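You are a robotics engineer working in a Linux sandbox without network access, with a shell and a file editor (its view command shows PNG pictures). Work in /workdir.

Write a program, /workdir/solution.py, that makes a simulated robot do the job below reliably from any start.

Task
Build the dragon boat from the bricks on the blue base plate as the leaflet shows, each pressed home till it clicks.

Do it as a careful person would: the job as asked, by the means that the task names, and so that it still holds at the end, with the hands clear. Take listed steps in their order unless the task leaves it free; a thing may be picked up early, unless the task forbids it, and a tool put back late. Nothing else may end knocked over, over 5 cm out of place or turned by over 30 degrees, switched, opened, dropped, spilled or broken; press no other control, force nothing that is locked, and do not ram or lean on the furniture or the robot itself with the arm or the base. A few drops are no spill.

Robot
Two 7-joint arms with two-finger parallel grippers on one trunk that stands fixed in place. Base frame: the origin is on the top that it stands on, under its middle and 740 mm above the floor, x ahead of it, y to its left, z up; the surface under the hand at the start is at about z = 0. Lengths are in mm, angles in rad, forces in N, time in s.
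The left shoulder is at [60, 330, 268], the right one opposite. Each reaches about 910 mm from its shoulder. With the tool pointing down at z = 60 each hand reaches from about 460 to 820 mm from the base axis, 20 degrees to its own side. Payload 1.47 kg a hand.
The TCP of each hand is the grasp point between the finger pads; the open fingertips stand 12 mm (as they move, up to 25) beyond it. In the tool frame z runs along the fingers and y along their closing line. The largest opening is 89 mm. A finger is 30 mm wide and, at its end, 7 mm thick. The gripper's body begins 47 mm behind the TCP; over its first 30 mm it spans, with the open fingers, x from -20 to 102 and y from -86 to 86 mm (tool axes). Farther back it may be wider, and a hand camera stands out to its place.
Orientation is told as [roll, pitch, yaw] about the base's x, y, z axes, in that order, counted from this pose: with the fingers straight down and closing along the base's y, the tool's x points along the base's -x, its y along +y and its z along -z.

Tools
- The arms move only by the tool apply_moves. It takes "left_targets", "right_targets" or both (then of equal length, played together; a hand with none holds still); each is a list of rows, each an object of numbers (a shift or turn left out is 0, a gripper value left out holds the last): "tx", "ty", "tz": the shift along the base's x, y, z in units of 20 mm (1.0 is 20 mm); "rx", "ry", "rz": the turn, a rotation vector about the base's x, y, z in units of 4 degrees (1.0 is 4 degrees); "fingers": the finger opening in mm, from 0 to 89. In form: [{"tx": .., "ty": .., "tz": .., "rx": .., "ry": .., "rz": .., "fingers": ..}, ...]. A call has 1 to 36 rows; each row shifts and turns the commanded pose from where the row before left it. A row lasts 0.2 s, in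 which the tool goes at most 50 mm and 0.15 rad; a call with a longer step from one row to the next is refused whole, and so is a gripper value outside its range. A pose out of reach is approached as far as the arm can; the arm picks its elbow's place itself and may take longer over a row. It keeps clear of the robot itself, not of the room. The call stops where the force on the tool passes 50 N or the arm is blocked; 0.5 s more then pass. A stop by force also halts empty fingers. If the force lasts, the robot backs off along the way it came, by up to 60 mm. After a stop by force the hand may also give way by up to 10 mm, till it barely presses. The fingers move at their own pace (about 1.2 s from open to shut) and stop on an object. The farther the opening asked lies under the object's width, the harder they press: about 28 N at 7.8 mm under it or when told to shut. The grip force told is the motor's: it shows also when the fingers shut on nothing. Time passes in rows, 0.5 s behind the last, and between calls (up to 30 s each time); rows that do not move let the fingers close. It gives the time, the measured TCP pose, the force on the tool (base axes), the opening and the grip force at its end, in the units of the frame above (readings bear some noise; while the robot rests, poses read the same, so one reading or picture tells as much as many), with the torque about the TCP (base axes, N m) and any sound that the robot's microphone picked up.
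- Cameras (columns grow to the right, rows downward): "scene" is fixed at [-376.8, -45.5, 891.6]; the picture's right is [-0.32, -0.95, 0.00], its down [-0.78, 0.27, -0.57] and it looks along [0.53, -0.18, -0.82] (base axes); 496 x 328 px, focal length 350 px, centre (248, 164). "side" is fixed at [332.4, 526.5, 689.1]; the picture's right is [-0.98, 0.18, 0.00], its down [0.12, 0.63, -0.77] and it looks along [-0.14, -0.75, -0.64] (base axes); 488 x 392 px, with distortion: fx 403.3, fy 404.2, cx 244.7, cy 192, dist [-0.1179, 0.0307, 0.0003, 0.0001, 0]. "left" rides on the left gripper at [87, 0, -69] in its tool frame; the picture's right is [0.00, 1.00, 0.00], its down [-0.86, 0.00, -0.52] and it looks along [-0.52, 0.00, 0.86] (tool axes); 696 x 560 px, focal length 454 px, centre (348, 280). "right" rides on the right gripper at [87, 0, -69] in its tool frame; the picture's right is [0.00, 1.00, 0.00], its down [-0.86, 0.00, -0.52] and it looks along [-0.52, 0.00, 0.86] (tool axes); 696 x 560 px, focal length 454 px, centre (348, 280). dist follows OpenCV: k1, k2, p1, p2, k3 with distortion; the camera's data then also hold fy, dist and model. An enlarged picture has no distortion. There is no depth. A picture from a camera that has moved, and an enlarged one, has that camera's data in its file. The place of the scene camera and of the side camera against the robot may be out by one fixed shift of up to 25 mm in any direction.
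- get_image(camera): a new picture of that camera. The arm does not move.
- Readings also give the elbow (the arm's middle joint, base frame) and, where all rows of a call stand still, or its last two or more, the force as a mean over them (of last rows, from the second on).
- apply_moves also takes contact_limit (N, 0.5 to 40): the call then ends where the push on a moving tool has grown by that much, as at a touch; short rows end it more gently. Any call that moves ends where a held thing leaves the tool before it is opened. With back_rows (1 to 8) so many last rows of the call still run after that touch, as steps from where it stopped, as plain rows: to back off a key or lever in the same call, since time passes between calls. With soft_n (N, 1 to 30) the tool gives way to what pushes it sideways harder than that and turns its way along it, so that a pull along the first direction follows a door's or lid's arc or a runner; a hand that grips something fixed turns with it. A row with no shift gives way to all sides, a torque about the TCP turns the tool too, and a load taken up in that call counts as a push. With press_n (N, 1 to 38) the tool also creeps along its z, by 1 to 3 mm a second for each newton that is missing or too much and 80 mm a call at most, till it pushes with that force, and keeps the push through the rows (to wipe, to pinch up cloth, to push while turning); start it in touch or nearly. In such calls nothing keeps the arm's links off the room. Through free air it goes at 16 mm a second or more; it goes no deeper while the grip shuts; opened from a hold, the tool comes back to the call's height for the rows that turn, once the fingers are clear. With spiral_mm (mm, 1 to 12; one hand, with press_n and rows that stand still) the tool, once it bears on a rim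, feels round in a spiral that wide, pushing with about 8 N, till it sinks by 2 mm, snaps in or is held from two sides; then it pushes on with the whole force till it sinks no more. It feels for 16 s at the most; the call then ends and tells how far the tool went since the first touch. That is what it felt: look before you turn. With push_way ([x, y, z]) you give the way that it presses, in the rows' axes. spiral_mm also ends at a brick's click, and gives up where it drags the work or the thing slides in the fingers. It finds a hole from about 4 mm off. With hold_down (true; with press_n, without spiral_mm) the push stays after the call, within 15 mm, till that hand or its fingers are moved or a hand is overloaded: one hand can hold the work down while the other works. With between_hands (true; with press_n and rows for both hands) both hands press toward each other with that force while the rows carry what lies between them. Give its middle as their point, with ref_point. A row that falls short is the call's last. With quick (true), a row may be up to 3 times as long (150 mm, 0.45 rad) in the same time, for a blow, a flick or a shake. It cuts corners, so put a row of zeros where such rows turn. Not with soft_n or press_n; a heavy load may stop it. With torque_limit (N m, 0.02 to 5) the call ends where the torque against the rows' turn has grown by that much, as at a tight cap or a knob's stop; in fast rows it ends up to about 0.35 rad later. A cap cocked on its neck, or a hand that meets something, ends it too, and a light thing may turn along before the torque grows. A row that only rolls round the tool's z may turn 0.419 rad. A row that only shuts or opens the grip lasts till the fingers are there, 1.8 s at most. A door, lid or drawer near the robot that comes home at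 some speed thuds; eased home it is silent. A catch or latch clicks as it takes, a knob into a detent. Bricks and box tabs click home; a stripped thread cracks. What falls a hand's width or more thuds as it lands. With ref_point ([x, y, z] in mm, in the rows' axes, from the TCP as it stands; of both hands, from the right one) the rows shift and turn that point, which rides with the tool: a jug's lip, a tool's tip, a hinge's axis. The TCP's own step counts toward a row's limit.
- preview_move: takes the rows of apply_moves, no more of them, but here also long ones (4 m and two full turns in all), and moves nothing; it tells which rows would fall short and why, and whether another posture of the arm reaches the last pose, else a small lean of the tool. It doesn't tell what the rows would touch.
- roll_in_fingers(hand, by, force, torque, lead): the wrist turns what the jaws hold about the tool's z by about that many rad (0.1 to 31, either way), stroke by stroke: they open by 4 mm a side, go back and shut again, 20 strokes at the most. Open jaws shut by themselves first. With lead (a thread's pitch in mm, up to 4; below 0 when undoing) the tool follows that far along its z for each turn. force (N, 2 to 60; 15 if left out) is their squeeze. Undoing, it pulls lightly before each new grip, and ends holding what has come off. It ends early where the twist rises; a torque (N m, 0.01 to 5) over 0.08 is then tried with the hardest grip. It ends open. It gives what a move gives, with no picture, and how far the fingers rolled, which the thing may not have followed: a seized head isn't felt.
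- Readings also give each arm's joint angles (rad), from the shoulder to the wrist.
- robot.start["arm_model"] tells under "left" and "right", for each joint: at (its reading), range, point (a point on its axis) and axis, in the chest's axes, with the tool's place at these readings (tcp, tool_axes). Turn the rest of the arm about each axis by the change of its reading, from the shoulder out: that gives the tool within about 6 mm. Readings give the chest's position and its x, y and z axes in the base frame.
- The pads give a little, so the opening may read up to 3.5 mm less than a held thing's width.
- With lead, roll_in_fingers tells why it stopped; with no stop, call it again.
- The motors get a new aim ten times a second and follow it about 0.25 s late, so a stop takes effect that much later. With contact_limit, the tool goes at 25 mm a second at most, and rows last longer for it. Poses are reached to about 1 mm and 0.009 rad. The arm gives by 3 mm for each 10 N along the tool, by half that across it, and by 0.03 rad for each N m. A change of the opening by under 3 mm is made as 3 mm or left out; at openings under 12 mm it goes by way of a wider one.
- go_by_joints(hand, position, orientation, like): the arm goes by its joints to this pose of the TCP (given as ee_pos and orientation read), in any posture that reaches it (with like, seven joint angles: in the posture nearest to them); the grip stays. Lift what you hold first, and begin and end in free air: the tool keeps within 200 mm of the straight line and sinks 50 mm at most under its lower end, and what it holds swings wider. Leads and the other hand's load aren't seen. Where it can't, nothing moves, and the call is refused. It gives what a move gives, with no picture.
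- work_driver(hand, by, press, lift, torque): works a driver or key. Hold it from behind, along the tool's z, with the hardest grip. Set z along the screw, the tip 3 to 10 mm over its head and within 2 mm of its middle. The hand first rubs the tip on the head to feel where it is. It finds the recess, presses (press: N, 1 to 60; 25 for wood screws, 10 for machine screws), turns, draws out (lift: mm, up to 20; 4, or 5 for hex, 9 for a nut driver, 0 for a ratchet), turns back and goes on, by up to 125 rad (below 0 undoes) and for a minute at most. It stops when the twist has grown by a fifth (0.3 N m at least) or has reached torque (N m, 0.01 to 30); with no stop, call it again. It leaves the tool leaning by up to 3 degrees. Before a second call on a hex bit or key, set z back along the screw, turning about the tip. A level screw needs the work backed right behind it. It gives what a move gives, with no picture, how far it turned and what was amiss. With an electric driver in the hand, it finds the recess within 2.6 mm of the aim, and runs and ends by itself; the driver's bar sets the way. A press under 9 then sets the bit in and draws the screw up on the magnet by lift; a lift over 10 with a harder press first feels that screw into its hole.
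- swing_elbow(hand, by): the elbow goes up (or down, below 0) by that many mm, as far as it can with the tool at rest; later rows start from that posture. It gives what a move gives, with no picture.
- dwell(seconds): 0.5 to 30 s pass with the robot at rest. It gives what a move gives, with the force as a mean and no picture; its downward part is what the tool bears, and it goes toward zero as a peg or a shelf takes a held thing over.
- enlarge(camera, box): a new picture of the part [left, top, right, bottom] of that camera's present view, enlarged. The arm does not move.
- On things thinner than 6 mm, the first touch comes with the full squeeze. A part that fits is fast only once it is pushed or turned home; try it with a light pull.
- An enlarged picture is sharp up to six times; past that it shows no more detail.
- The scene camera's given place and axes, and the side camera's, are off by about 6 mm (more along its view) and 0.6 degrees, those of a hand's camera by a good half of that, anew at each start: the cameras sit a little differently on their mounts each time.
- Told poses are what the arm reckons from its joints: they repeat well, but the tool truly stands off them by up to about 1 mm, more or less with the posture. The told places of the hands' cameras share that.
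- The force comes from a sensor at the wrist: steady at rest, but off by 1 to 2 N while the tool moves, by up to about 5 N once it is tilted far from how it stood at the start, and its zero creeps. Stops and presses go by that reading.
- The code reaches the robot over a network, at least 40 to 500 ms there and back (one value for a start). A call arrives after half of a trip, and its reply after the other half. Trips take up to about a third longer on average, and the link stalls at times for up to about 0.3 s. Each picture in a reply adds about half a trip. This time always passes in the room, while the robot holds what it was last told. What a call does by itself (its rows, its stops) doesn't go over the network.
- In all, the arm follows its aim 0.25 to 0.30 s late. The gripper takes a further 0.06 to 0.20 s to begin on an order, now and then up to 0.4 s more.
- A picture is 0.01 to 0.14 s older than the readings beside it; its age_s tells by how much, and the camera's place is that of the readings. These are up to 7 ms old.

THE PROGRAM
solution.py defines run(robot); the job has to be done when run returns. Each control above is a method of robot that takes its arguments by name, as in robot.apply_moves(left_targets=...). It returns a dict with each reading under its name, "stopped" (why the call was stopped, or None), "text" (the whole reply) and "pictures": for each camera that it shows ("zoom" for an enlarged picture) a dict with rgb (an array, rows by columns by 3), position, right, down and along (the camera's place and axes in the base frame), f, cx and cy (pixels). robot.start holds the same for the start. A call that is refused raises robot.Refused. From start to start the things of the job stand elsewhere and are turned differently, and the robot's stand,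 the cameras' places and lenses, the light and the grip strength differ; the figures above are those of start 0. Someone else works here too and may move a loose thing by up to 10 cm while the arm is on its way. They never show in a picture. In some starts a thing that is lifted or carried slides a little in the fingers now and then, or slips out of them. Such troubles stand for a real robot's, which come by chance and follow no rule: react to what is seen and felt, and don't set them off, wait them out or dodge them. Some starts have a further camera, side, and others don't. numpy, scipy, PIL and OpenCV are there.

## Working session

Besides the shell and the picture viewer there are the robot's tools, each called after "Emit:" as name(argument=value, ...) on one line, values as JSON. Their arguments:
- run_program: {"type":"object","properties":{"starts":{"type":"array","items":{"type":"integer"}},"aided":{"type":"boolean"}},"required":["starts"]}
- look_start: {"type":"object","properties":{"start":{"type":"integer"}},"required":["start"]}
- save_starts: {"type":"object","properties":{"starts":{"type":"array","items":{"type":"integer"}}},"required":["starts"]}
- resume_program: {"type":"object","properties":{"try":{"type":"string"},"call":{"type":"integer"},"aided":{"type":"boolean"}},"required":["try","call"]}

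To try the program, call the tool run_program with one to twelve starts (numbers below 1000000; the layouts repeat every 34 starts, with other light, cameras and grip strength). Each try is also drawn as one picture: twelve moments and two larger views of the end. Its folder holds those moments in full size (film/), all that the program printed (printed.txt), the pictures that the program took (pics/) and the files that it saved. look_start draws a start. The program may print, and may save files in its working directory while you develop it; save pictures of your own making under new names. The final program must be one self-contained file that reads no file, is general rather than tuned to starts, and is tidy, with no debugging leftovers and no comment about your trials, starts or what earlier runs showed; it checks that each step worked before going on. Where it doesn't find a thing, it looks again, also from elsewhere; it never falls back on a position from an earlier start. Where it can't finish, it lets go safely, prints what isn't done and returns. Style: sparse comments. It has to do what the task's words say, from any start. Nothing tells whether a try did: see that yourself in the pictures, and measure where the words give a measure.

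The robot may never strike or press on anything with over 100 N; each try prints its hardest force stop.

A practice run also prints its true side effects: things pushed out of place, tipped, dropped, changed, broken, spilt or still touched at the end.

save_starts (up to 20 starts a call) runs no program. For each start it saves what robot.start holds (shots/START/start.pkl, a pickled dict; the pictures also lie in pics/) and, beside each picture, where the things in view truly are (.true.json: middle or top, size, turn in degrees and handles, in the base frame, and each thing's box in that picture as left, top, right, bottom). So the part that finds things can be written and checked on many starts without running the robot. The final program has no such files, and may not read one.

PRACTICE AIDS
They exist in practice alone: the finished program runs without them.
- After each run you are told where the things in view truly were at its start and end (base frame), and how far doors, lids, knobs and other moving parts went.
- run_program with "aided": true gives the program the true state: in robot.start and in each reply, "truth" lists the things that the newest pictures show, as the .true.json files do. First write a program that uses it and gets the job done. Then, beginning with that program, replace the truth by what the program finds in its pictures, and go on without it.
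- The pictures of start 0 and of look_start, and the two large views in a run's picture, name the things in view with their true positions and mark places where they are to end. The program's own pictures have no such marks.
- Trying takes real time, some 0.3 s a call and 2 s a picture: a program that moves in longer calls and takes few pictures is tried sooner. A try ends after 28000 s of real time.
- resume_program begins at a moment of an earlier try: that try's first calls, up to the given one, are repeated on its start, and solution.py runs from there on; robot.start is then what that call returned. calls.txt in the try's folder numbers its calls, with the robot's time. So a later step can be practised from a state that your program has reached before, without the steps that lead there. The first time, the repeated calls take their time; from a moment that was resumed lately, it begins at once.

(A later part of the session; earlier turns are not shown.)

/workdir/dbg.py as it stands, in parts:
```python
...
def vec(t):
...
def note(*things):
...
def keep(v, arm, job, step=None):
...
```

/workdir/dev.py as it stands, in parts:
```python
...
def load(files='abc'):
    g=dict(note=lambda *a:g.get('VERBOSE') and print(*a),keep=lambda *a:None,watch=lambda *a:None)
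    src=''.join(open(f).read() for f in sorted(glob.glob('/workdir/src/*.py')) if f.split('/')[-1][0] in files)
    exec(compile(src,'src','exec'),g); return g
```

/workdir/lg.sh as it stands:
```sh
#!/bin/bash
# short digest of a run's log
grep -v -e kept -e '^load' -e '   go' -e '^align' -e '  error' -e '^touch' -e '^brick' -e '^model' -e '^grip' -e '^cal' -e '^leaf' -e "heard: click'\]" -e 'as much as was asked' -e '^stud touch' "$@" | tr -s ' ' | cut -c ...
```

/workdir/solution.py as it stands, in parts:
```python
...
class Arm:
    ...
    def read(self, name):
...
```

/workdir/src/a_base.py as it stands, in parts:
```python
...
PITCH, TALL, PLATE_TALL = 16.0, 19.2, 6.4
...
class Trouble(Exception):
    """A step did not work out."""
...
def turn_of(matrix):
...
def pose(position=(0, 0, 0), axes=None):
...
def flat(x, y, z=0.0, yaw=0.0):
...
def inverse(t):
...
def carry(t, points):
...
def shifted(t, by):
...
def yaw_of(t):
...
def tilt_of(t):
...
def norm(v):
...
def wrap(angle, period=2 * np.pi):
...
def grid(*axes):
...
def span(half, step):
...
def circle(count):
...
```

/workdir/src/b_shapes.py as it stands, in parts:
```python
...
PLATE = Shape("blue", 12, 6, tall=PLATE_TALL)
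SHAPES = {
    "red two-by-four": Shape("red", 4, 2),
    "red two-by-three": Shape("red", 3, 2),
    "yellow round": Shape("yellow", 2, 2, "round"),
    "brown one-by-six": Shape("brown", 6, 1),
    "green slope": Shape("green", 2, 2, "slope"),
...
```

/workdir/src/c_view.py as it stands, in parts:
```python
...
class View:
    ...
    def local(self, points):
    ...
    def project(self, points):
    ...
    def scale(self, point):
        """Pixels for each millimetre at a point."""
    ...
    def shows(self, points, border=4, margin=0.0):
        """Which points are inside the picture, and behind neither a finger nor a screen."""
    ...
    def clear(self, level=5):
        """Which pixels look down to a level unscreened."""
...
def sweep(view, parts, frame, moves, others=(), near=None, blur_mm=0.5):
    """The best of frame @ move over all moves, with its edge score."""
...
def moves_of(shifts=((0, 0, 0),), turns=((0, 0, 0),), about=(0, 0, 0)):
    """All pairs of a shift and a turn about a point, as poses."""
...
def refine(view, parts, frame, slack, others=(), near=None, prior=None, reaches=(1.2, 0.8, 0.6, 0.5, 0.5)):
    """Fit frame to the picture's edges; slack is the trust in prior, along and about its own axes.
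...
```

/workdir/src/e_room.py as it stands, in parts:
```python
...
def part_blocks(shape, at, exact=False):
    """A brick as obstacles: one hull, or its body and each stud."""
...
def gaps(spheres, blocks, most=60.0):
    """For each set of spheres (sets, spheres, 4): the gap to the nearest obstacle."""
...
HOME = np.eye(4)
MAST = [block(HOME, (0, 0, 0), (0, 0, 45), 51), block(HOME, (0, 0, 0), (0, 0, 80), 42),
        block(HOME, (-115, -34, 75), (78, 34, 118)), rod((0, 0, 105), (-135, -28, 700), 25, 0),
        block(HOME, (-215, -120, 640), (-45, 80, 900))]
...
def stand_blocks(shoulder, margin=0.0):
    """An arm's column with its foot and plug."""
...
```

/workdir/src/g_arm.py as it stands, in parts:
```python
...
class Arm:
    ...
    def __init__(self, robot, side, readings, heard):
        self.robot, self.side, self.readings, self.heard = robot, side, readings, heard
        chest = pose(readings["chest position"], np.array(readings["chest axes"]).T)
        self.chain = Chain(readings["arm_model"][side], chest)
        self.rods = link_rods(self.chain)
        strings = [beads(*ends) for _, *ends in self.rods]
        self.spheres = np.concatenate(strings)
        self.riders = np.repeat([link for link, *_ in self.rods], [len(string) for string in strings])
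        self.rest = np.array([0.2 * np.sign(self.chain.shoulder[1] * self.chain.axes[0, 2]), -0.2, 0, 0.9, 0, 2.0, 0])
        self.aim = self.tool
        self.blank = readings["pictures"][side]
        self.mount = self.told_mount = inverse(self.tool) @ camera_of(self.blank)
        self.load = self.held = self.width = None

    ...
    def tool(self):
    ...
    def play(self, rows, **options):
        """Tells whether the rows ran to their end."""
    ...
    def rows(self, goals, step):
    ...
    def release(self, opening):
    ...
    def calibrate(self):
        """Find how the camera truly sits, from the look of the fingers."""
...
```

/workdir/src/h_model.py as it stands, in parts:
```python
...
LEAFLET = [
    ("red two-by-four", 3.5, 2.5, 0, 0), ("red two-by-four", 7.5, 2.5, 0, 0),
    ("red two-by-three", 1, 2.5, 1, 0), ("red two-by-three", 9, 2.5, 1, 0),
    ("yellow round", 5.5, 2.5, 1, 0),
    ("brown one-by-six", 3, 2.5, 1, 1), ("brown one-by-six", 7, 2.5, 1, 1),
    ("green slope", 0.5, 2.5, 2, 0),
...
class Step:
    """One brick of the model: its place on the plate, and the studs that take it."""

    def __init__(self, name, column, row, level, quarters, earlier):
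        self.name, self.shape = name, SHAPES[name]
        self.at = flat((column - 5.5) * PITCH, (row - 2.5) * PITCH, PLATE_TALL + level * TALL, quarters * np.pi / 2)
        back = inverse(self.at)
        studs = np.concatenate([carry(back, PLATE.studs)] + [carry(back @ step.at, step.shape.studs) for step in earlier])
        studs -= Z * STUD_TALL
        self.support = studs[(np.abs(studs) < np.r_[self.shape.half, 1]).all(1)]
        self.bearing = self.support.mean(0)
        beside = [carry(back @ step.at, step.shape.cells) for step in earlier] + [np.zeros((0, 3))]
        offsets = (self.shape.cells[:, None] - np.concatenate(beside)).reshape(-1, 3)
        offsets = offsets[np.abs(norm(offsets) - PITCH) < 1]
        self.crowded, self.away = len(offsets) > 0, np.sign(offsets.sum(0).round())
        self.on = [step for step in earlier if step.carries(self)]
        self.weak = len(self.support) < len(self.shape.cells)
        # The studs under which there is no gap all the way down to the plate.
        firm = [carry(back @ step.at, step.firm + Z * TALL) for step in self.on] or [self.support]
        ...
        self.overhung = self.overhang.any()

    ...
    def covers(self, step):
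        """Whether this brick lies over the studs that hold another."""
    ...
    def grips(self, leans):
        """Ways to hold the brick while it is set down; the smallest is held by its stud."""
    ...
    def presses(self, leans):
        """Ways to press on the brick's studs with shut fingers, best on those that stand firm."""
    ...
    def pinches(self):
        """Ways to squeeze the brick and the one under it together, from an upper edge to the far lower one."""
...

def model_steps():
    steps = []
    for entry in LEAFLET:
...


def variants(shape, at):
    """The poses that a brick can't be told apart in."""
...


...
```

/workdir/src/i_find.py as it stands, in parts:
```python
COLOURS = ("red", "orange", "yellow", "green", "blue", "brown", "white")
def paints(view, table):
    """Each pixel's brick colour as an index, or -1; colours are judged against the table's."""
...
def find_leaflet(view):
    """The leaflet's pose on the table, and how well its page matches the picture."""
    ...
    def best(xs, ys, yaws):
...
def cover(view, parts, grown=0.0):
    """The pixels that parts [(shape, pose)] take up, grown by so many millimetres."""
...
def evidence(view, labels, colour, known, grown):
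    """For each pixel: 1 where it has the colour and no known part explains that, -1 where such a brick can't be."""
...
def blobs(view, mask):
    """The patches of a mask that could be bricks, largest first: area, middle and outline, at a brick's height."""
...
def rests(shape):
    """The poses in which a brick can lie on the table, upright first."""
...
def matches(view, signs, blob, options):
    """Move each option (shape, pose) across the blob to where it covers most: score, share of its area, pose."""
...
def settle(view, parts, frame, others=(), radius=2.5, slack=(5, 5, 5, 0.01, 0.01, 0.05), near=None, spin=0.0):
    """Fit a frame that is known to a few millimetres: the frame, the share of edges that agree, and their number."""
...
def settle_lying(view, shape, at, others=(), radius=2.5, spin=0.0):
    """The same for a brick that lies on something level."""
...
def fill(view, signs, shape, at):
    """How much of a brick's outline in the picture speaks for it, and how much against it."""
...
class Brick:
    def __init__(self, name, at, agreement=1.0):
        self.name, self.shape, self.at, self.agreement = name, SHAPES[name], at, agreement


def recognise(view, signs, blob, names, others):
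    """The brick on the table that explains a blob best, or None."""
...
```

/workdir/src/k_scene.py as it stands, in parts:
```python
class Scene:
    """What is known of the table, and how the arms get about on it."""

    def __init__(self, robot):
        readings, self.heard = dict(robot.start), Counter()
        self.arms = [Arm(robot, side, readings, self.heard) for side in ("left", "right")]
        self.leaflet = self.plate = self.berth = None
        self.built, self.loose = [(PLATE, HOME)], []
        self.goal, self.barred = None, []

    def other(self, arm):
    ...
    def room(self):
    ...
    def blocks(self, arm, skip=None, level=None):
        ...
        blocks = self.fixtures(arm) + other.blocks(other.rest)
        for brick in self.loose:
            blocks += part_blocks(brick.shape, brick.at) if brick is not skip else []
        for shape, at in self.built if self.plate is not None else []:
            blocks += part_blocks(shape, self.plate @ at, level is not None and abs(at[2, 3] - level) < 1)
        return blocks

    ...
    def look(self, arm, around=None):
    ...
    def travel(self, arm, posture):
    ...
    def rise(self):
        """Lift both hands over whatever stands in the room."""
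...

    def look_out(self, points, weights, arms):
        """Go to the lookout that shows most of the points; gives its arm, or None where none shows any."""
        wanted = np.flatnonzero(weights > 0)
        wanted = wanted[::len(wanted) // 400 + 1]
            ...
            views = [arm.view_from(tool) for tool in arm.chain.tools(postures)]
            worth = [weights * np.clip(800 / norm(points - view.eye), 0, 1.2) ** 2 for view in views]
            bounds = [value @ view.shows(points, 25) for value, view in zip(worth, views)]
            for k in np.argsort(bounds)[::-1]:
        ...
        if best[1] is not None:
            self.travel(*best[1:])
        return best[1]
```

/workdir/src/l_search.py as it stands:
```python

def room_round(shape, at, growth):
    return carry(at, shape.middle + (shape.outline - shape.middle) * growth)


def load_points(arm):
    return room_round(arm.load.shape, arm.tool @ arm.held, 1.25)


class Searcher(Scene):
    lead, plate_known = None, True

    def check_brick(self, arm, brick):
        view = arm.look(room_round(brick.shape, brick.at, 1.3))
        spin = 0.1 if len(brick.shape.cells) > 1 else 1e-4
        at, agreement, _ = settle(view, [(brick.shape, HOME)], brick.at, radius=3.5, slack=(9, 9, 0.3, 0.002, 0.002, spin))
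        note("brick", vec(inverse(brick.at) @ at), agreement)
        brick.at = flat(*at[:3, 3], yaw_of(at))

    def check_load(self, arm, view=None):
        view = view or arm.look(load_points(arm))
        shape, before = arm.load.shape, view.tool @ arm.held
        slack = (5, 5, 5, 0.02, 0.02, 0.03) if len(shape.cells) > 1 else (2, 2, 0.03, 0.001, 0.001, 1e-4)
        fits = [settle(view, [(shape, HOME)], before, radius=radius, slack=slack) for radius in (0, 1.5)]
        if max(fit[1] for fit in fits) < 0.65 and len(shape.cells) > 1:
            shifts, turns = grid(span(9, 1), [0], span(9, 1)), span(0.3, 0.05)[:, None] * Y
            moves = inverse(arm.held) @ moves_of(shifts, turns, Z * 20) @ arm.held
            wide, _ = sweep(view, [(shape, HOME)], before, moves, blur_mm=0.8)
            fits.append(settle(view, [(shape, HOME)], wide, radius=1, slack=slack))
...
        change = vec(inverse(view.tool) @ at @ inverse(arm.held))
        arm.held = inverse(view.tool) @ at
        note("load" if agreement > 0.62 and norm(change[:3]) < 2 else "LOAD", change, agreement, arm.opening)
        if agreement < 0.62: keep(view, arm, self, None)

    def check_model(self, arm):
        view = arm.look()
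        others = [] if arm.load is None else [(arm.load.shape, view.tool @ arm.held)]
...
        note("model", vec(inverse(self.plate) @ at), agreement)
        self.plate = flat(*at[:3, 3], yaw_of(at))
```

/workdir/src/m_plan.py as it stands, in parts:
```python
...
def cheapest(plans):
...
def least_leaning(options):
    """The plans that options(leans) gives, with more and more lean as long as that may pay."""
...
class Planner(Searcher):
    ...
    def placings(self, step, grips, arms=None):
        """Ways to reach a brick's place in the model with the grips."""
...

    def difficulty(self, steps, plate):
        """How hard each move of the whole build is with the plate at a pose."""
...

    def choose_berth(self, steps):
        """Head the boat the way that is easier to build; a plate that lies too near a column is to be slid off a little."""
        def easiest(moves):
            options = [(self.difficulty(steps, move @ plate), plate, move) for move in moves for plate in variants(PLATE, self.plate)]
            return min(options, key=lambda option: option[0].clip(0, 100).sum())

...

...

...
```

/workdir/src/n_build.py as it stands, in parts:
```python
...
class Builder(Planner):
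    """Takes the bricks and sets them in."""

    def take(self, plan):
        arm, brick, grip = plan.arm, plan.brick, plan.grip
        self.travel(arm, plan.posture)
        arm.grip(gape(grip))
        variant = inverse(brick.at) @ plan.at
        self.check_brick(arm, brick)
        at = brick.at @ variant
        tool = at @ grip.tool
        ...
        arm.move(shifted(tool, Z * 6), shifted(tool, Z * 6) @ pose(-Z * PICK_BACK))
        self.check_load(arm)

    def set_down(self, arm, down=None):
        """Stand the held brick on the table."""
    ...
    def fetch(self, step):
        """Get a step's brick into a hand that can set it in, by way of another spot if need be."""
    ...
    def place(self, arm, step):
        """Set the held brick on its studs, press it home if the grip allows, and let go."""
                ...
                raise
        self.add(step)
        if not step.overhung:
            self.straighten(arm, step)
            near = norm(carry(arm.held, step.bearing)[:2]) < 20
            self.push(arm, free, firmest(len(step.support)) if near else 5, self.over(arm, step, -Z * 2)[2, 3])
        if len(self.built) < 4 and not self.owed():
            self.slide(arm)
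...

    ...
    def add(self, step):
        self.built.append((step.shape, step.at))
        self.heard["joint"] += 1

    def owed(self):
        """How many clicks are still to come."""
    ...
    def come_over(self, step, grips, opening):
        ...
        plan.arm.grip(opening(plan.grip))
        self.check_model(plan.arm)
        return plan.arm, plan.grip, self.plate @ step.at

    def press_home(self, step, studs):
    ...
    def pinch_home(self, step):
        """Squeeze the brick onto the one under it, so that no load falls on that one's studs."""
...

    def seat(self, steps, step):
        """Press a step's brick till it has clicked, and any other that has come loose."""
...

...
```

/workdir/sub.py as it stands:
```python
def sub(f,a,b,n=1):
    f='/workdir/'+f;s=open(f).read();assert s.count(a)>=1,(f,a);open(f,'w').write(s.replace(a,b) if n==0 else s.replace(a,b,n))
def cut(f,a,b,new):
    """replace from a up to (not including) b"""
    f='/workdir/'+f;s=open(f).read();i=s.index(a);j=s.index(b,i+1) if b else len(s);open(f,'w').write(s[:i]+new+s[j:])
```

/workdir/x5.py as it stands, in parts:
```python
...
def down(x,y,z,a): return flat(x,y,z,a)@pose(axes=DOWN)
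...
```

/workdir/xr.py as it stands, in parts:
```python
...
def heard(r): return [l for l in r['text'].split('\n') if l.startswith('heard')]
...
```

View /workdir/o.png

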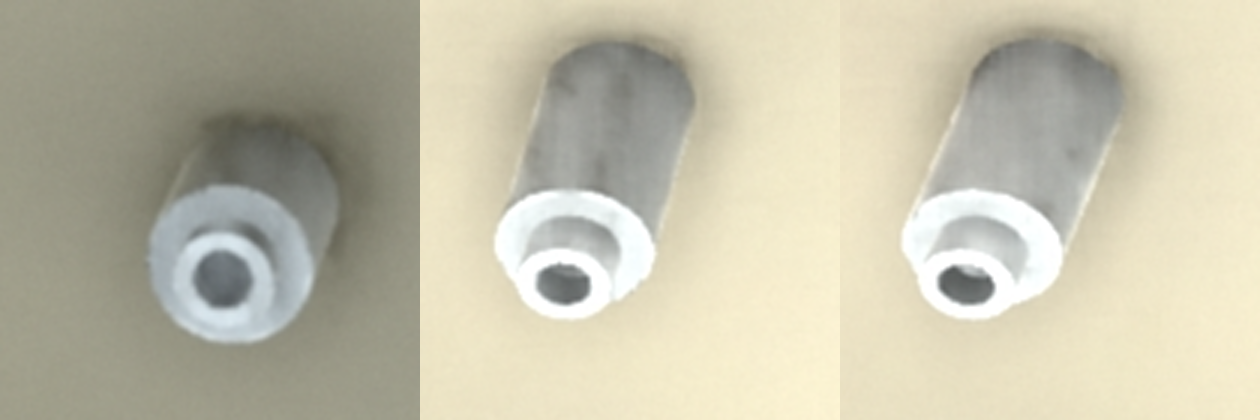

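```bash
cd /workdir && grep -h -o "heard[^']*" runs/03*/log.txt | sort | uniq -c; python - <<'EOF'
from sub import *
# model
sub('src/h_model.py','''    def __init__(self, name, column, row, level, quarters, earlier):
        self.name, self.shape = name, SHAPES[name]
''','''    def __init__(self, entry, earlier):
        name, column, row, level, quarters = self.entry = entry
        self.name, self.shape = name, SHAPES[name]
''')
cut('src/h_model.py','def model_steps','def variants','')
# scene
sub('src/k_scene.py','''        self.built, self.loose = [(PLATE, HOME)], []
        self.goal, self.barred = None, []
''','''        self.done, self.loose = [], []
        self.goal, self.barred = None, []

    @property
    def built(self):
        return [(PLATE, HOME)] + [(step.shape, step.at) for step in self.done]

    def todo(self):
        return [entry for entry in LEAFLET if all(entry is not step.entry for step in self.done)]

    def parts(self, skip=None):
        """The plate and the bricks that are not in a hand, each as shape and pose."""
        model = [] if self.plate is None else [(shape, self.plate @ at) for shape, at in self.built]
        return model + [(brick.shape, brick.at) for brick in self.loose if brick is not skip]
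''')
cut('src/k_scene.py','        for brick in self.loose:\n            blocks','        return blocks','''        for shape, at in self.parts(skip):
            blocks += part_blocks(shape, at, level is not None and abs(at[2, 3] - level) < 4)
''')
cut('src/k_scene.py','    def look_out','        wanted =','''    def look_out(self, points, weights, arms, used):
        """Go to the lookout that shows most of the points, from a new side if it can; gives its arm, or None."""
''')
sub('src/k_scene.py','''            worth = [weights * np.clip(800 / norm(points - view.eye), 0, 1.2) ** 2 for view in views]
''','''            stale = [sum(np.exp(-(norm(view.eye - eye) / 150) ** 2) for eye in used) for view in views]
            worth = [weights * np.clip(800 / norm(points - view.eye), 0, 1.2) ** 2 / (1 + 2 * old)
                     for view, old in zip(views, stale)]
''')
sub('src/k_scene.py','''            self.travel(*best[1:])
''','''            self.travel(*best[1:])
            used.append(carry(best[1].tool, best[1].mount[:3, 3]))
''')
sub('src/g_arm.py','self.load = self.held = self.width = None','self.load = self.held = self.width = self.table = None')
# planner
cut('src/m_plan.py','    def difficulty','    def choose_berth','''    def difficulty(self, plate):
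        """How hard each move of the whole build is with the plate at a pose."""
        costs, before, self.plate = [], self.plate, plate
        for entry in LEAFLET:
            step = Step(entry, self.done)
            costs.append(cheapest(least_leaning(lambda leans: self.placings(step, step.grips(leans)))).cost)
            self.done.append(step)
            if step.overhung:
                costs.append(cheapest(self.placings(step, step.pinches())).cost)
            for pressed in step.on if step.overhung else [step] * step.weak:
                costs.append(cheapest(least_leaning(lambda leans: self.placings(pressed, pressed.presses(leans)))).cost)
        self.plate, self.done = before, []
        return np.array(costs)

''')
sub('src/m_plan.py','choose_berth(self, steps)','choose_berth(self)');sub('src/m_plan.py','self.difficulty(steps, move','self.difficulty(move')
# finder
cut('src/i_find.py','def recognise',None,'''def recognise(view, signs, blob, names, others, expected=None):
    """The brick on the table that explains a blob best, or None."""
    options = []
    for name in names:
        shape = SHAPES[name]
        for rest in rests(shape):
            turns = np.pi * 2 / shape.symmetry if abs(rest[2, 2]) > 0.9 else np.pi * 2
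            step = turns if len(shape.cells) == 1 and abs(rest[2, 2]) > 0.9 else 0.1
            options += [(name, rest, yaw) for yaw in np.arange(0, turns, step)]
    found = matches(view, signs, blob, [(SHAPES[name], flat(*blob[1][:2], 0, yaw) @ rest) for name, rest, yaw in options])
    most, tried = max(score for score, _, _ in found), []
    guesses = [(expected.name, expected.at, 1.15)] if expected else []
    for k in np.argsort([-score for score, _, _ in found]):
        (name, rest, yaw), (score, _, at) = options[k], found[k]
        gaps_tried = [abs(wrap(yaw - angle)) for other, angle in tried if other is rest]
        if score > (0.5 if tilt_of(rest) < 0.1 else 0.8) * most and len(gaps_tried) < 6:
            if min(gaps_tried, default=9) > (0.25 if SHAPES[name].form == "round" else 0.9):
                tried.append((rest, yaw))
                guesses.append((name, at, 1.0))
    fits = []
    for name, at, favour in guesses:
        shape = SHAPES[name]
        at, agreement, count = settle_lying(view, shape, at, others, 4.5 if favour > 1 or len(shape.cells) == 1 else 2.5, 0.12)
        good, bad = fill(view, signs, shape, at)
        if good > 0.4 and bad < 0.4:
            fits.append(((agreement - 0.35) * count ** 0.7 * (1 - bad) * favour, Brick(name, at, agreement), good, bad))
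    fits.sort(key=lambda fit: -fit[0])
    note("  fits", *[f"{b.name} t{np.degrees(tilt_of(b.at)):.0f} {s:.0f} a{b.agreement:.2f} g{g:.2f} b{x:.2f};" for s, b, g, x in fits[:3]])
    return fits[0][1] if fits and fits[0][1].agreement > 0.55 else None
''')
open('src/l_search.py','w').write('''

def room_round(shape, at, growth):
    return carry(at, shape.middle + (shape.outline - shape.middle) * growth)


def load_points(arm):
    return room_round(arm.load.shape, arm.tool @ arm.held, 1.25)


def around(points, border):
    return (np.reshape(points, (-1, 1, 3)) + circle(8) * border).reshape(-1, 3)


def nearest_variant(shape, at, like):
    return min(variants(shape, at), key=lambda variant: norm(turn_of(inverse(like) @ variant)))


class Searcher(Scene):
    """Finds the leaflet, the plate and the bricks, and keeps track of them."""

    lead, plate_known = None, False

    def find_room(self):
        """The leaflet stands against the wall, so its pose tells where the room is."""
        zone, used = grid([330, 450, 570, 690], span(400, 100), [0, 250]), []
        weights = np.ones(len(zone))
        self.leaflet, match = max((find_leaflet(self.look(arm)) for arm in self.arms), key=lambda found: found[1])
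        note("leaflet", vec(self.leaflet), match)
        for _ in range(8):
            if match > 0.8:
                return
            self.leaflet = None
            arm = self.look_out(zone, weights, self.arms, used)
            if arm:
                view = self.look(arm)
                weights[view.shows(zone, 60)] *= 0.5
                self.leaflet, match = find_leaflet(view)
                note("leaflet", vec(self.leaflet), match)
        self.leaflet = None
        raise Trouble("the leaflet is not to be seen")

    def on_table(self, view):
        """Which pixels show the table's top, or what lies on it."""
        outline = carry(self.leaflet, grid(span(660, 30), np.arange(-680, 110, 30), [0]))
        outline = view.project(outline[view.local(outline)[:, 2] > 40]).clip(-4000, 4000).astype(np.int32)
        mask = np.zeros(view.size[::-1], np.uint8)
        if len(outline):
            cv2.fillConvexPoly(mask, cv2.convexHull(outline), 1)
        return view.clear() & (mask > 0)

    def lacking(self):
        have = self.loose + [arm.load for arm in self.arms if arm.load]
        return Counter(entry[0] for entry in self.todo()) - Counter(brick.name for brick in have)

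    def search(self):
        """Look from one place after another till the plate and all loose bricks are known."""
        stands = [each for arm in self.arms for each in stand_blocks(arm.chain.shoulder)]
        cells = carry(self.leaflet, grid(span(640, 30), np.arange(-660, 70, 30.0), [10]))
        cells = cells[gaps(np.c_[cells, 0 * cells[:, 0]][:, None], self.room() + MAST + stands) > 8]
        cells = cells[np.minimum(*[norm(cells[:, :2] - arm.chain.shoulder[:2]) for arm in self.arms]) < 820]
        weights, used = np.ones(len(cells)), []
        if self.lead is not None:
            weights = 0.01 + np.exp(-(norm((cells - self.lead)[:, :2]) / 130) ** 2)
        for _ in range(14):
            unused = [arm for arm in self.arms if arm.table is None]
            if self.plate_known and not self.lacking() and not unused:
                self.lead = None
                return
            try:
                arm = self.look_out(cells, weights, unused or self.arms, used)
            except Blocked as trouble:
                note("BLOCKED", trouble, self.goal[1])
                self.barred.append(self.goal)
                continue
            if arm:
                view = self.look(arm)
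                weights[view.shows(cells, 25, 15)] *= 0.06
                for middle in self.scan(arm, view):
                    weights += 3 * weights.mean() * (norm(cells - middle) < 50)
        if not self.plate_known:
            raise Trouble("the plate is not to be seen")
        if self.todo()[0][0] not in [brick.name for brick in self.loose + [arm.load for arm in self.arms if arm.load]]:
            raise Trouble("the brick is not to be seen")

    def scan(self, arm, view):
        """Look closely at all in a view that may be what is lacking; gives the places that stayed unclear."""
        table = self.on_table(view)
        arm.table = np.median(view.rgb[table], axis=0) if table.sum() > 20000 else arm.table
        dump(view, arm, "out")
        if arm.table is None:
            return []
        labels, unclear = paints(view, arm.table), []
        for brick in list(self.loose):
            inside = cover(view, [(brick.shape, brick.at)], 4)
            if view.shows(room_round(brick.shape, brick.at, 1.3), 10, 10).all():
                if (labels[inside] < 0).mean() > 0.95:
                    note("GONE", brick.name, vec(brick.at))
                    self.loose.remove(brick)
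        patches = blobs(view, table & (labels == COLOURS.index("blue")))
        if sum(area for area, _, _ in patches) > 3000:
            outline = np.concatenate([outline for _, middle, outline in patches if norm(middle - patches[0][1]) < 180])
            if not self.find_plate(arm, self.look(arm, around(outline, 45)), outline):
                unclear.append(outline.mean(0))
        for colour in sorted({SHAPES[name].colour for name in self.lacking()}):
            for blob in blobs(view, table & (evidence(view, labels, colour, self.parts(), 7) > 0))[:6]:
                if blob[0] < (900 if colour == "white" else 7000) and any(SHAPES[name].colour == colour for name in self.lacking()):
                    if not self.study(arm, self.look(arm, around(blob[2], 30)), colour, blob[1]):
                        unclear.append(blob[1])
        return unclear

    def find_plate(self, arm, view, outline):
        """Fit the plate, with what is built on it, to the blue in a view."""
        dump(view, arm, "zoomplate")
        signs = evidence(view, paints(view, arm.table), "blue", [], 0)
        middle = (outline.min(0) + outline.max(0)) / 2
        options = [(PLATE, flat(*middle[:2], 0, yaw)) for yaw in np.arange(0, np.pi, 0.04)]
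        at = max(matches(view, signs, (0, middle, outline), options), key=lambda found: found[0])[2]
        at = at if self.plate is None else nearest_variant(PLATE, at, self.plate)
        fits = [settle(view, self.built, variant, radius=4, slack=(9, 9, 0.3, 0.002, 0.002, 0.1), spin=0.04)
                for variant in variants(PLATE, at)]
        at, agreement, _ = fits[fits[1][1] > fits[0][1] + 0.08 and len(self.done) > 0]
        whole = view.shows(carry(at, PLATE.corners), 2).sum() > 4
        note("plate", vec(at), [round(fit[1], 2) for fit in fits], fill(view, signs, PLATE, at), whole)
        if agreement > 0.6 and whole and fill(view, signs, PLATE, at)[1] < 0.08:
            self.plate, self.plate_known = flat(*at[:2, 3], 0, yaw_of(at)), True
        return self.plate_known

    def identify(self, arm, view, colour, middle, expected=None):
        """The brick of a colour that a close view shows near a point, or None."""
        others = self.parts(expected)
        signs = evidence(view, paints(view, arm.table), colour, others, 4)
        patches = [blob for blob in blobs(view, signs > 0) if norm(blob[2] - middle).min() < 25 or norm(blob[1] - middle) < 45]
        names = sorted({name for name, *_ in self.todo() if SHAPES[name].colour == colour})
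        return recognise(view, signs, patches[0], names, others, expected) if patches else None

    def study(self, arm, view, colour, middle):
        """Add the bricks of a colour that lie near a point; tells whether there were any."""
        dump(view, arm, "zoom")
        for count in range(3):
            brick = self.identify(arm, view, colour, middle)
            if brick is None or not view.shows(room_round(brick.shape, brick.at, 1.15), 2).all():
                break
            middles = [carry(each.at, each.shape.middle) for each in self.loose + [brick]]
            self.loose = [each for each, point in zip(self.loose, middles) if norm(point - middles[-1]) > 14] + [brick]
            note("found", brick.name, vec(brick.at), brick.agreement)
        return count > 0

    def check_brick(self, arm, brick):
        """Look again, from close by, before the fingers go down."""
        view = self.look(arm, room_round(brick.shape, brick.at, 1.6))
        middle = carry(brick.at, brick.shape.middle)
        found = self.identify(arm, view, brick.shape.colour, middle, brick)
        if found and found.name == brick.name:
            at = nearest_variant(brick.shape, found.at, brick.at)
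            change = inverse(brick.at) @ at
            note("brick", vec(change), found.agreement)
            if norm(change[:3, 3]) < 10 and norm(turn_of(change)) < 0.3:
                brick.at = at
                return
        dump(view, arm, "moved")
        self.loose = [each for each in self.loose + [found] if each and each is not brick]
        self.lead = middle
        raise Trouble("the brick is not as it was seen before")

    def check_load(self, arm, view=None):
        """See how the held brick sits in the fingers."""
        view = view or arm.look(load_points(arm))
        shape, before = arm.load.shape, view.tool @ arm.held
        slack = (5, 5, 5, 0.02, 0.02, 0.03) if len(shape.cells) > 1 else (2, 2, 0.03, 0.001, 0.001, 1e-4)
        fits = [settle(view, [(shape, HOME)], before, radius=radius, slack=slack) for radius in (0, 1.5)]
        if max(fit[1] for fit in fits) < 0.65 and len(shape.cells) > 1:
            shifts, turns = grid(span(9, 1), [0], span(9, 1)), span(0.3, 0.05)[:, None] * Y
            moves = inverse(arm.held) @ moves_of(shifts, turns, Z * 20) @ arm.held
            wide, _ = sweep(view, [(shape, HOME)], before, moves, blur_mm=0.8)
            fits.append(settle(view, [(shape, HOME)], wide, radius=1, slack=slack))
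        at, agreement, _ = max(fits, key=lambda fit: fit[1] + 0.03 * (fit is fits[0]))
        change = vec(inverse(view.tool) @ at @ inverse(arm.held))
        arm.held = inverse(view.tool) @ at
        note("load" if agreement > 0.62 and norm(change[:3]) < 2 else "LOAD", change, agreement, arm.opening)
        if agreement < 0.62: keep(view, arm, self, None)

    def check_model(self, arm):
        """See that the plate is still there; its studs would also fit one row off, its blue would not."""
        view = self.look(arm)
        others = [] if arm.load is None else [(arm.load.shape, view.tool @ arm.held)]
        at, agreement, _ = settle(view, self.built, self.plate, others, radius=5)
        signs = evidence(view, paints(view, arm.table), "blue", [], 0)
        blue = [signs[cover(view, [(PLATE, at @ pose(PITCH * way))])].sum() for way in (0 * X, X, -X, Y, -Y)]
        gain = (max(blue[1:]) - blue[0]) / view.scale(at[:3, 3]) ** 2
        note("model", vec(inverse(self.plate) @ at), agreement, gain)
        if agreement < 0.5 or gain > 500:
            dump(view, arm, "platemoved")
            self.lead, self.plate_known = self.plate[:3, 3], False
            raise Trouble("the plate is not where it was")
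        self.plate = flat(*at[:3, 3], yaw_of(at))
        return view

    def agreements(self, view, steps):
        """How well each brick of the model agrees with a view; None for one that is hardly in sight."""
        found = {}
        for step in steps:
            others = [(shape, self.plate @ at) for shape, at in self.built if at is not step.at]
            _, agreement, count = refine(view, [(step.shape, HOME)], self.plate @ step.at, (0.3, 0.3, 0.3, 0.01, 0.01, 0.01),
                                         others, reaches=(1.0, 0.8))
            found[step] = agreement if count > 40 else None
        note("agreements", *["-" if a is None else f"{a:.2f}" for a in found.values()])
        return found
''')
# builder
sub('src/n_build.py','if len(self.built) < 4 and','if len(self.done) < 3 and')
sub('src/n_build.py','''        self.built.append((step.shape, step.at))
        self.heard["joint"] += 1''','''        self.done.append(step)
        self.heard["joint"] += 1''')
sub('src/n_build.py','''        self.check_model(plan.arm)
''','''        self.agreements(self.check_model(plan.arm), self.done)
''')
sub('src/n_build.py','''        self.travel(arm, plan.posture)
        self.check_load(arm)
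        self.check_model(arm)
''','''        self.travel(arm, plan.posture)
        self.check_load(arm)
        self.check_model(arm)
        self.suspects = ([step] + [each for each in step.on if each.weak])[::-1 if step.overhung else 1]
''')
sub('src/n_build.py','''        self.add(step)
''','''        self.add(step)
        arm.load, width, held = None, arm.width, arm.held
''') if 0 else None
cut('src/n_build.py','    def seat(self',None,'''    def seat(self):
        """Press the brick that is most likely not to be home."""
        bare = [step for step in self.done if not any(later.covers(step) for later in self.done)]
        suspects = self.done[-1:]
        if self.heard["pop"]:
            suspects = [step for step in self.suspects if step in bare] + sorted(bare, key=lambda step: len(step.firm) or 3)
        step = min(suspects, key=lambda step: self.pressed[step] + 1.5 * (step not in self.suspects))
        self.pressed[step] += 1
        note("SEAT", step.name, self.owed())
        if step.overhung:
            self.pinch_home(step)
        else:
            self.press_home(step, 8 if self.pressed[step] > 1 and len(step.support) > 1 else len(step.support))

    def back_off(self, arm):
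        """Take a low hand back the way it came."""
        arm.aim = arm.tool
        if arm.load is not None and not any(arm.load.name == entry[0] for entry in self.todo()[:1]):
            arm.release(arm.width + 6)
        if arm.tool[2, 3] < 170:
            lifted = shifted(arm.aim, Z * 28 * (arm.load is not None))
            arm.play(arm.rows([lifted, lifted @ pose(-Z * (45 if arm.load is not None else 70))], 15))

    def advance(self):
        """Do the next thing: find what is lacking, press home what is not home, or set in the next brick."""
        self.search()
        holder = next((arm for arm in self.arms if arm.load is not None), None)
        if holder and (self.owed() > 0 or self.misses > 1):
            self.set_down(holder)
        elif self.owed() > 0:
            self.seat()
        else:
            step = Step(self.todo()[0], self.done)
            self.misses = self.misses + 1 if holder else 1
            self.place(holder or self.fetch(step), step)

    def build(self):
        most = 0
        for _ in range(200):
            if self.owed() <= 0 and len(self.done) > most:
                most, self.tries, self.suspects = len(self.done), 0, []
                self.heard.clear()
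                self.pressed.clear()
            if self.owed() <= 0 and not self.todo():
                return
            self.tries += 1
            if self.tries > 18:
                break
            try:
                self.advance()
            except Trouble as trouble:
                note("TROUBLE", trouble)
                print(f"After {len(self.done)} bricks: {trouble}.")
                if isinstance(trouble, Blocked) and self.goal:
                    self.barred.append(self.goal)
                if self.goal:
                    self.lead = self.goal[0].tool[:3, 3] if self.lead is None else self.lead
                    self.back_off(self.goal[0])
        raise Trouble("it makes no headway")

    def prepare(self):
        self.rise()
        for arm in self.arms:
            note("cal", arm.calibrate() or arm.calibrate(), vec(inverse(arm.told_mount) @ arm.mount))
        self.find_room()
        self.search()
        self.choose_berth()


def run(robot):
    builder = Builder(robot)
    builder.prepare()
    if BUILD:
        builder.build()
    for arm in builder.arms:
        builder.rest(arm)
    finale(builder)
''')
sub('src/n_build.py','''    def take(self, plan):''','''    def __init__(self, robot):
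        super().__init__(robot)
        self.suspects, self.pressed, self.tries, self.misses = [], Counter(), 0, 0

    def take(self, plan):''')
sub('src/n_build.py','''        self.check_load(arm)

    def set_down''','''        self.lead = None
        self.check_load(arm)

    def set_down''')
open('dbg.py','a').write('''

DUMP = [0]
BUILD = True


def dump(v, arm, tag):
    import pickle
    DUMP[0] += 1
    pickle.dump(dict(rgb=cv2.imencode(".png", v.rgb)[1], f=v.f, centre=v.centre, camera=v.camera, tool=v.tool, opening=v.opening, screens=v.screens,
                     truth=arm.readings.get("truth"), side=arm.side, q=arm.joints, table=arm.table, state=STATE[0]()), open(f"s{DUMP[0]:03d}_{tag}.pkl", "wb"))
    note("   dump", DUMP[0], tag)


STATE = [lambda: None]
_init = Scene.__init__


def _spy(self, robot):
    _init(self, robot)
    STATE[0] = lambda: dict(leaflet=self.leaflet, plate=self.plate, done=[s.entry for s in self.done], loose=[(b.name, b.at) for b in self.loose])


Scene.__init__ = _spy


def finale(J):
    used = []
    for a in J.arms if BUILD else []:
        pts = carry(J.plate, PLATE.corners)
        if J.look_out(pts, np.ones(len(pts)), [a], used):
            v = J.look(a, np.r_[pts, pts + Z * 90])
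            dump(v, a, "end")
            J.plate = settle(v, J.built, J.plate, radius=6)[0]
            J.agreements(v, J.done)
    note("END", len(J.done), J.heard, [(b.name, b.at[:2, 3].round()) for b in J.loose])
''')
sub('dev.py',"watch=lambda *a:None)","watch=lambda *a:None,dump=lambda *a:None)")
EOF
grep -n "level=" src/*.py
```

```text
     99 heard: click
      3 heard: click, pop
     12 heard: pop
      2 heard: pop, click
src/c_view.py:59:    def clear(self, level=5):
src/c_view.py:108:def edge_strength(view, pixels, normals, ring, blur, one_level=False):
src/c_view.py:150:    strength = edge_strength(view, trials, normals[:, None], ring, 0.7, one_level=True)
src/k_scene.py:37:    def blocks(self, arm, skip=None, level=None):
src/m_plan.py:52:            found += self.weigh(arm, plans, self.blocks(arm, level=step.at[2, 3]), PLACE_BACK, lambda grip: grip.width + 2)
src/n_build.py:225:            if good[0] and arm.clearance(postures, self.blocks(arm, level=PLATE_TALL), arm.width + 6)[0] > 0:
```

```bash
cd /workdir && grep -A8 'SEAT green two-by-two 2' runs/039_start9/log.txt | cut -c1-140 | grep heard; python - <<'EOF'
from sub import *
sub('src/n_build.py','''        if arm.load is not None and not any(arm.load.name == entry[0] for entry in self.todo()[:1]):''','''        if arm.load is not None and arm.load.joined:''')
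sub('src/n_build.py','''        self.add(step)
        if not''','''        arm.load.joined = True
        self.add(step)
        if not''')
sub('src/i_find.py','''SHAPES[name], at, agreement
''','''SHAPES[name], at, agreement
        self.joined = False
''')
open('mk.sh','w').write('''#!/bin/bash
cd /workdir; cat src/*.py dbg.py "$@" > solution.py; python -m pyflakes solution.py 2>/dev/null; python -c "import ast;ast.parse(open('solution.py').read())"
''')
open('e13.py','w').write('BUILD=False\n')
EOF
chmod +x mk.sh; ./mk.sh e13.py; python -m pyflakes --version
```

```text
   ! right apply_moves t=813 ['heard: click']  [318.2  51.6  92.8] 0.00
   ! right apply_moves t=816 ['heard: click']  [318.7  52.2  92.4] 0.00
python3.13: No module named pyflakes
```

Emit:
run_program(starts=[7,15], aided=true)

```text
start 7: the program ran to its end; ended at 118 s after 60 calls; force stops 0; side effects: none; picture: runs/040_start7/film.png
truly, at the start (base frame, mm): blue base plate middle [187.0, -229.0, 5.0], turned -38.0 degrees; red two-by-four brick middle [-137.0, -30.0, 12.0], turned -160.0 degrees; red two-by-four brick middle [101.0, 213.0, 12.0], turned -151.0 degrees; red two-by-three brick middle [348.0, -100.0, 12.0], turned -117.0 degrees; red two-by-three brick middle [129.0, 123.0, 12.0], turned -86.0 degrees; yellow round brick middle [409.0, -582.0, 12.0], turned -160.0 degrees; brown one-by-six brick middle [608.0, -263.0, 12.0], turned -54.0 degrees; brown one-by-six brick middle [144.0, 5.0, 12.0], turned -89.0 degrees; green two-by-two sloped brick middle [449.0, -334.0, 12.0], turned -167.0 degrees; green two-by-two brick middle [332.0, -191.0, 12.0], turned -114.0 degrees; green two-by-three brick middle [216.0, -426.0, 12.0], turned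 -120.0 degrees; orange two-by-two sloped brick middle [414.0, -123.0, 12.0], turned -89.0 degrees; white round brick middle [237.0, -29.0, 12.0], turned -144.0 degrees; white round brick middle [24.0, -144.0, 12.0], turned -174.0 degrees; leaflet middle [467.0, 49.0, 133.0], turned -42.0 degrees
truly, at the end (base frame, mm): blue base plate middle [187.0, -229.0, 5.0], turned -38.0 degrees; red two-by-four brick middle [-137.0, -30.0, 12.0], turned -160.0 degrees; red two-by-four brick middle [101.0, 213.0, 12.0], turned -151.0 degrees; red two-by-three brick middle [348.0, -100.0, 12.0], turned -117.0 degrees; red two-by-three brick middle [129.0, 123.0, 12.0], turned -86.0 degrees; yellow round brick middle [409.0, -582.0, 12.0], turned -160.0 degrees; brown one-by-six brick middle [608.0, -263.0, 12.0], turned -54.0 degrees; brown one-by-six brick middle [144.0, 5.0, 12.0], turned -89.0 degrees; green two-by-two sloped brick middle [449.0, -334.0, 12.0], turned -167.0 degrees; green two-by-two brick middle [332.0, -191.0, 12.0], turned -114.0 degrees; green two-by-three brick middle [216.0, -426.0, 12.0], turned -120.0 degrees; orange two-by-two sloped brick middle [414.0, -123.0, 12.0], turned -89.0 degrees; white round brick middle [237.0, -29.0, 12.0], turned -144.0 degrees; white round brick middle [24.0, -144.0, 12.0], turned -174.0 degrees

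start 15: the program ran to its end; ended at 260 s after 133 calls; force stops 0; side effects: none; picture: runs/040_start15/film.png
truly, at the start (base frame, mm): blue base plate middle [161.0, 21.0, 5.0], turned -172.0 degrees; red two-by-four brick middle [-4.0, 202.0, 12.0], turned 4.0 degrees; red two-by-four brick middle [156.0, 270.0, 12.0], turned 123.0 degrees; red two-by-three brick middle [167.0, -499.0, 12.0], turned 117.0 degrees; red two-by-three brick middle [352.0, -156.0, 12.0], turned -83.0 degrees; yellow round brick middle [121.0, -205.0, 12.0], turned 133.0 degrees; brown one-by-six brick middle [201.0, -128.0, 12.0], turned 143.0 degrees; brown one-by-six brick middle [225.0, 159.0, 12.0], turned -89.0 degrees; green two-by-two sloped brick middle [291.0, -249.0, 12.0], turned -77.0 degrees; green two-by-two brick middle [172.0, -269.0, 12.0], turned 117.0 degrees; green two-by-three brick middle [19.0, -198.0, 12.0], turned 76.0 degrees; orange two-by-two sloped brick middle [279.0, -426.0, 12.0], turned 100.0 degrees; white round brick middle [244.0, 260.0, 12.0], turned -58.0 degrees; white round brick middle [274.0, 200.0, 12.0], turned -61.0 degrees; leaflet middle [519.0, -85.0, 133.0], turned -86.0 degrees
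truly, at the end (base frame, mm): blue base plate middle [161.0, 21.0, 5.0], turned -172.0 degrees; red two-by-four brick middle [-4.0, 202.0, 12.0], turned 4.0 degrees; red two-by-four brick middle [156.0, 270.0, 12.0], turned 123.0 degrees; red two-by-three brick middle [167.0, -499.0, 12.0], turned 117.0 degrees; red two-by-three brick middle [352.0, -156.0, 12.0], turned -83.0 degrees; yellow round brick middle [121.0, -205.0, 12.0], turned 133.0 degrees; brown one-by-six brick middle [201.0, -128.0, 12.0], turned 143.0 degrees; brown one-by-six brick middle [225.0, 159.0, 12.0], turned -89.0 degrees; green two-by-two sloped brick middle [291.0, -249.0, 12.0], turned -77.0 degrees; green two-by-two brick middle [172.0, -269.0, 12.0], turned 117.0 degrees; green two-by-three brick middle [19.0, -198.0, 12.0], turned 76.0 degrees; orange two-by-two sloped brick middle [279.0, -426.0, 12.0], turned 100.0 degrees; white round brick middle [244.0, 260.0, 12.0], turned -58.0 degrees; white round brick middle [274.0, 200.0, 12.0], turned -61.0 degrees
```

```bash
cd /workdir; grep -v -e '  fits' runs/040_start7/log.txt | grep -v 'dump.*zoom' | tr -s ' ' | cut -c1-130 | head -40; echo; grep -v -e '  fits' runs/040_start15/log.txt | grep -v 'dump.*zoom'| tr -s ' '| cut -c1-130 | head -50
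```

```text
cal True [ 1.91 -0.41 -0.5 -0. 0.01 -0.02]
cal True [-2.73 -2.75 -0.66 0.01 -0.04 -0.02]
leaflet [470. 50. 0. 0. 0. -41.87] 0.93
 go right [0.35 0.1 0. 1. 0. 1.89 0. ]
 dump 1 out
plate [ 186.19 -231.7 -0.03 -0.1 0.12 142.3 ] [0.98, 0.98] (np.float64(0.9701695590138368), np.float64(0.0258043822101293)) True
found brown one-by-six [142.42 3.52 -0.2 0. 0. 91.03] 0.87
found brown one-by-six [ 607.43 -263.45 0.18 0. 0. 126.57] 0.81
found green two-by-three [ 215.16 -428.47 0. 0. 0. 60.13] 0.95
found green two-by-two [ 331.62 -192.02 0. 0. 0. 66.26] 0.93
found green slope [ 448.85 -335.3 -0.01 -0. -0. -167.58] 0.91
found orange slope [ 413.24 -123.65 0.02 0. 0. -88.69] 0.93
found red two-by-three [127.79 121.5 -0.21 0. 0. 93.88] 0.84
found red two-by-three [ 346.93 -101.45 -0.01 0. 0. 63.47] 0.86
found white round [236.35 -30.27 0. 0. 0. -0. ] 0.92
found white round [ 23.4 -145.91 0. 0. 0. -4.58] 0.85
found yellow round [ 408.63 -584.49 0.03 0. 0. 20.06] 0.88
 go left [ 1.4 -0.3 0. 1.35 0. 1.94 0. ]
 dump 15 out
found red two-by-four [100.29 213.31 -0.24 0. 0. 28.49] 0.87
 go right [-0.35 -0.3 -0. 1.7 -0. 1.19 -0. ]
 dump 18 out
plate [ 194.41 -296.49 0.02 0.02 0.01 -127.86] [0.83, 0.83] (np.float64(0.18541746274749232), np.float64(0.03737046849347087)) Fal
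 go right [2.8 0.1 0. 1. 0. 1.89 0. ]
 dump 20 out
plate [ 186.4 -227.79 -0.6 0.23 -0.04 142.29] [0.98, 0.98] (np.float64(0.9259155340568568), np.float64(0.020100784502979765)) True
found red two-by-four [-137.42 -29.28 -0.2 0. 0. 19.85] 0.96
berth [ 16.96 22.28 0. 0. 0. -17.19] 6.86
END 0 Counter() [('brown one-by-six', array([142., 4.])), ('brown one-by-six', array([ 607., -263.])), ('green two-by-three', arra

cal True [-2.88 1.98 -8.62 -0.03 0.08 0.31]
cal True [-1.01 -0.3 5.81 -0.01 0.02 0.08]
leaflet [520. -84. 0. 0. 0. -85.99] 0.85
 go right [ 0. -0.3 0. 1.35 0. 1.94 0. ]
 dump 1 out
plate [158.45 22.53 0.33 0.08 0.28 7.91] [0.97, 0.97] (np.float64(0.9642503274301008), np.float64(0.017026365241159386)) True
found brown one-by-six [ 198.5 -127.29 0.13 0. 0. 142.75] 0.91
found green two-by-three [ 16.03 -196.17 -0. 0. 0. 75.71] 0.95
found green slope [ 288.57 -247.9 -0.01 0. 0. -77.32] 0.89
found green two-by-two [ 169.63 -268.21 -0.03 0. 0. 27.12] 0.97
found orange slope [ 276.59 -425.3 -0.06 0. 0. 99.96] 0.88
found red two-by-three [ 163.81 -497.44 -0.11 0. 0. 116.65] 0.95
found red two-by-three [ 350.06 -155.74 0.01 0. 0. 97.35] 0.84
found yellow round [ 118.64 -203.88 0.03 0. 0. 42.73] 0.93
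 go left [ 0.35 -0.3 0. 1.35 0. 1.94 0. ]
 dump 19 out
plate [159.18 25.84 -0.69 0.27 -0.06 7.99] [0.99, 0.99] (np.float64(0.9755758886810103), np.float64(0.015098807296538822)) True
found brown one-by-six [223.48 163.09 -0.07 0. 0. 90.99] 0.82
found red two-by-four [ -5.51 206.59 -0.04 0. 0. 3.72] 0.96
found white round [273.04 203.97 -0. 0. 0. 6.88] 0.82
found white round [242.32 263.73 -0.01 0. 0. 4.58] 0.84
 go right [-1.05 0.1 -0. 1. -0. 1.89 -0. ]
 dump 28 out
plate [163.77 27.54 1.27 0.37 -0.09 7.72] [0.89, 0.89] (np.float64(0.7415433227518882), np.float64(0.01158934775473286)) False
 go left [ 2.8 -0.7 0. 1.7 0. 1.99 0. ]
 dump 30 out
plate [163.48 18.5 0.84 -0.2 -0.44 7.86] [0.97, 0.97] (np.float64(0.6838142495011057), np.float64(0.015576290383474462)) False
 go right [ 2.8 -0.3 0. 1.35 0. 1.94 0. ]
REFUSED the robot refused a move: it found no way there; nothing moved [ 1.55 -0.48 0.89 1.08 -1.21 2.33 0.88] [ 0.22 -1.09 0.12 1
 dump 33 out
REFUSED the robot refused a move: it found no way there; nothing moved [ 2.82 -0.29 -0.01 1.34 -0.01 1.95 0.01] [ 2.82 -0.29 -0.01
REFUSED the robot refused a move: it found no way there; nothing moved [ 2.81 -0.75 0.16 1.4 0.08 2.01 0.06] [ 2.91 -0.74 0.15 1.4
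 go left [-0.35 -0.3 -0. 1.35 -0. 1.94 -0. ]
 dump 34 out
plate [156.53 23.9 -0.57 0.21 0.2 8.05] [0.98, 0.98] (np.float64(0.40349279355176576), np.float64(0.017384275598260435)) True
 go right [-2.45 -0.7 -0. 1.7 -0. 1.99 -0. ]
 dump 37 out
plate [165.44 21.94 0.52 0.03 -0.35 7.78] [0.95, 0.95] (np.float64(0.8300211323894929), np.float64(0.014267100263881134)) True
 go left [-2.1 -0.7 -0. 1.35 -0. 2.34 -0. ]
 dump 39 out
 go right [ 0.7 -0.7 0. 1.7 0. 1.59 0. ]
 dump 40 out
plate [158.96 21.27 -0.14 -0.02 0.04 7.87] [0.98, 0.98] (np.float64(0.9792207413456211), np.float64(0.015048557846539707)) True
 go right [ 1.4 -0.3 0. 1.7 0. 1.19 0. ]
 dump 43 out
plate [159.5 19.25 -0.88 -0.04 0.08 8.07] [1.0, 1.0] (np.float64(0.9526808170108986), np.float64(0.006697279170794909)) True
 go left [-0.7 -0.7 -0. 1.7 -0. 1.99 -0. ]
 dump 46 out
plate [155.9 22.05 -0.29 0.13 0.31 8.04] [0.99, 0.99] (np.float64(0.32920440493964653), np.float64(0.005722909122249896)) False
 go left [ 1.4 -0.3 0. 1.35 0. 1.94 0. ]
```

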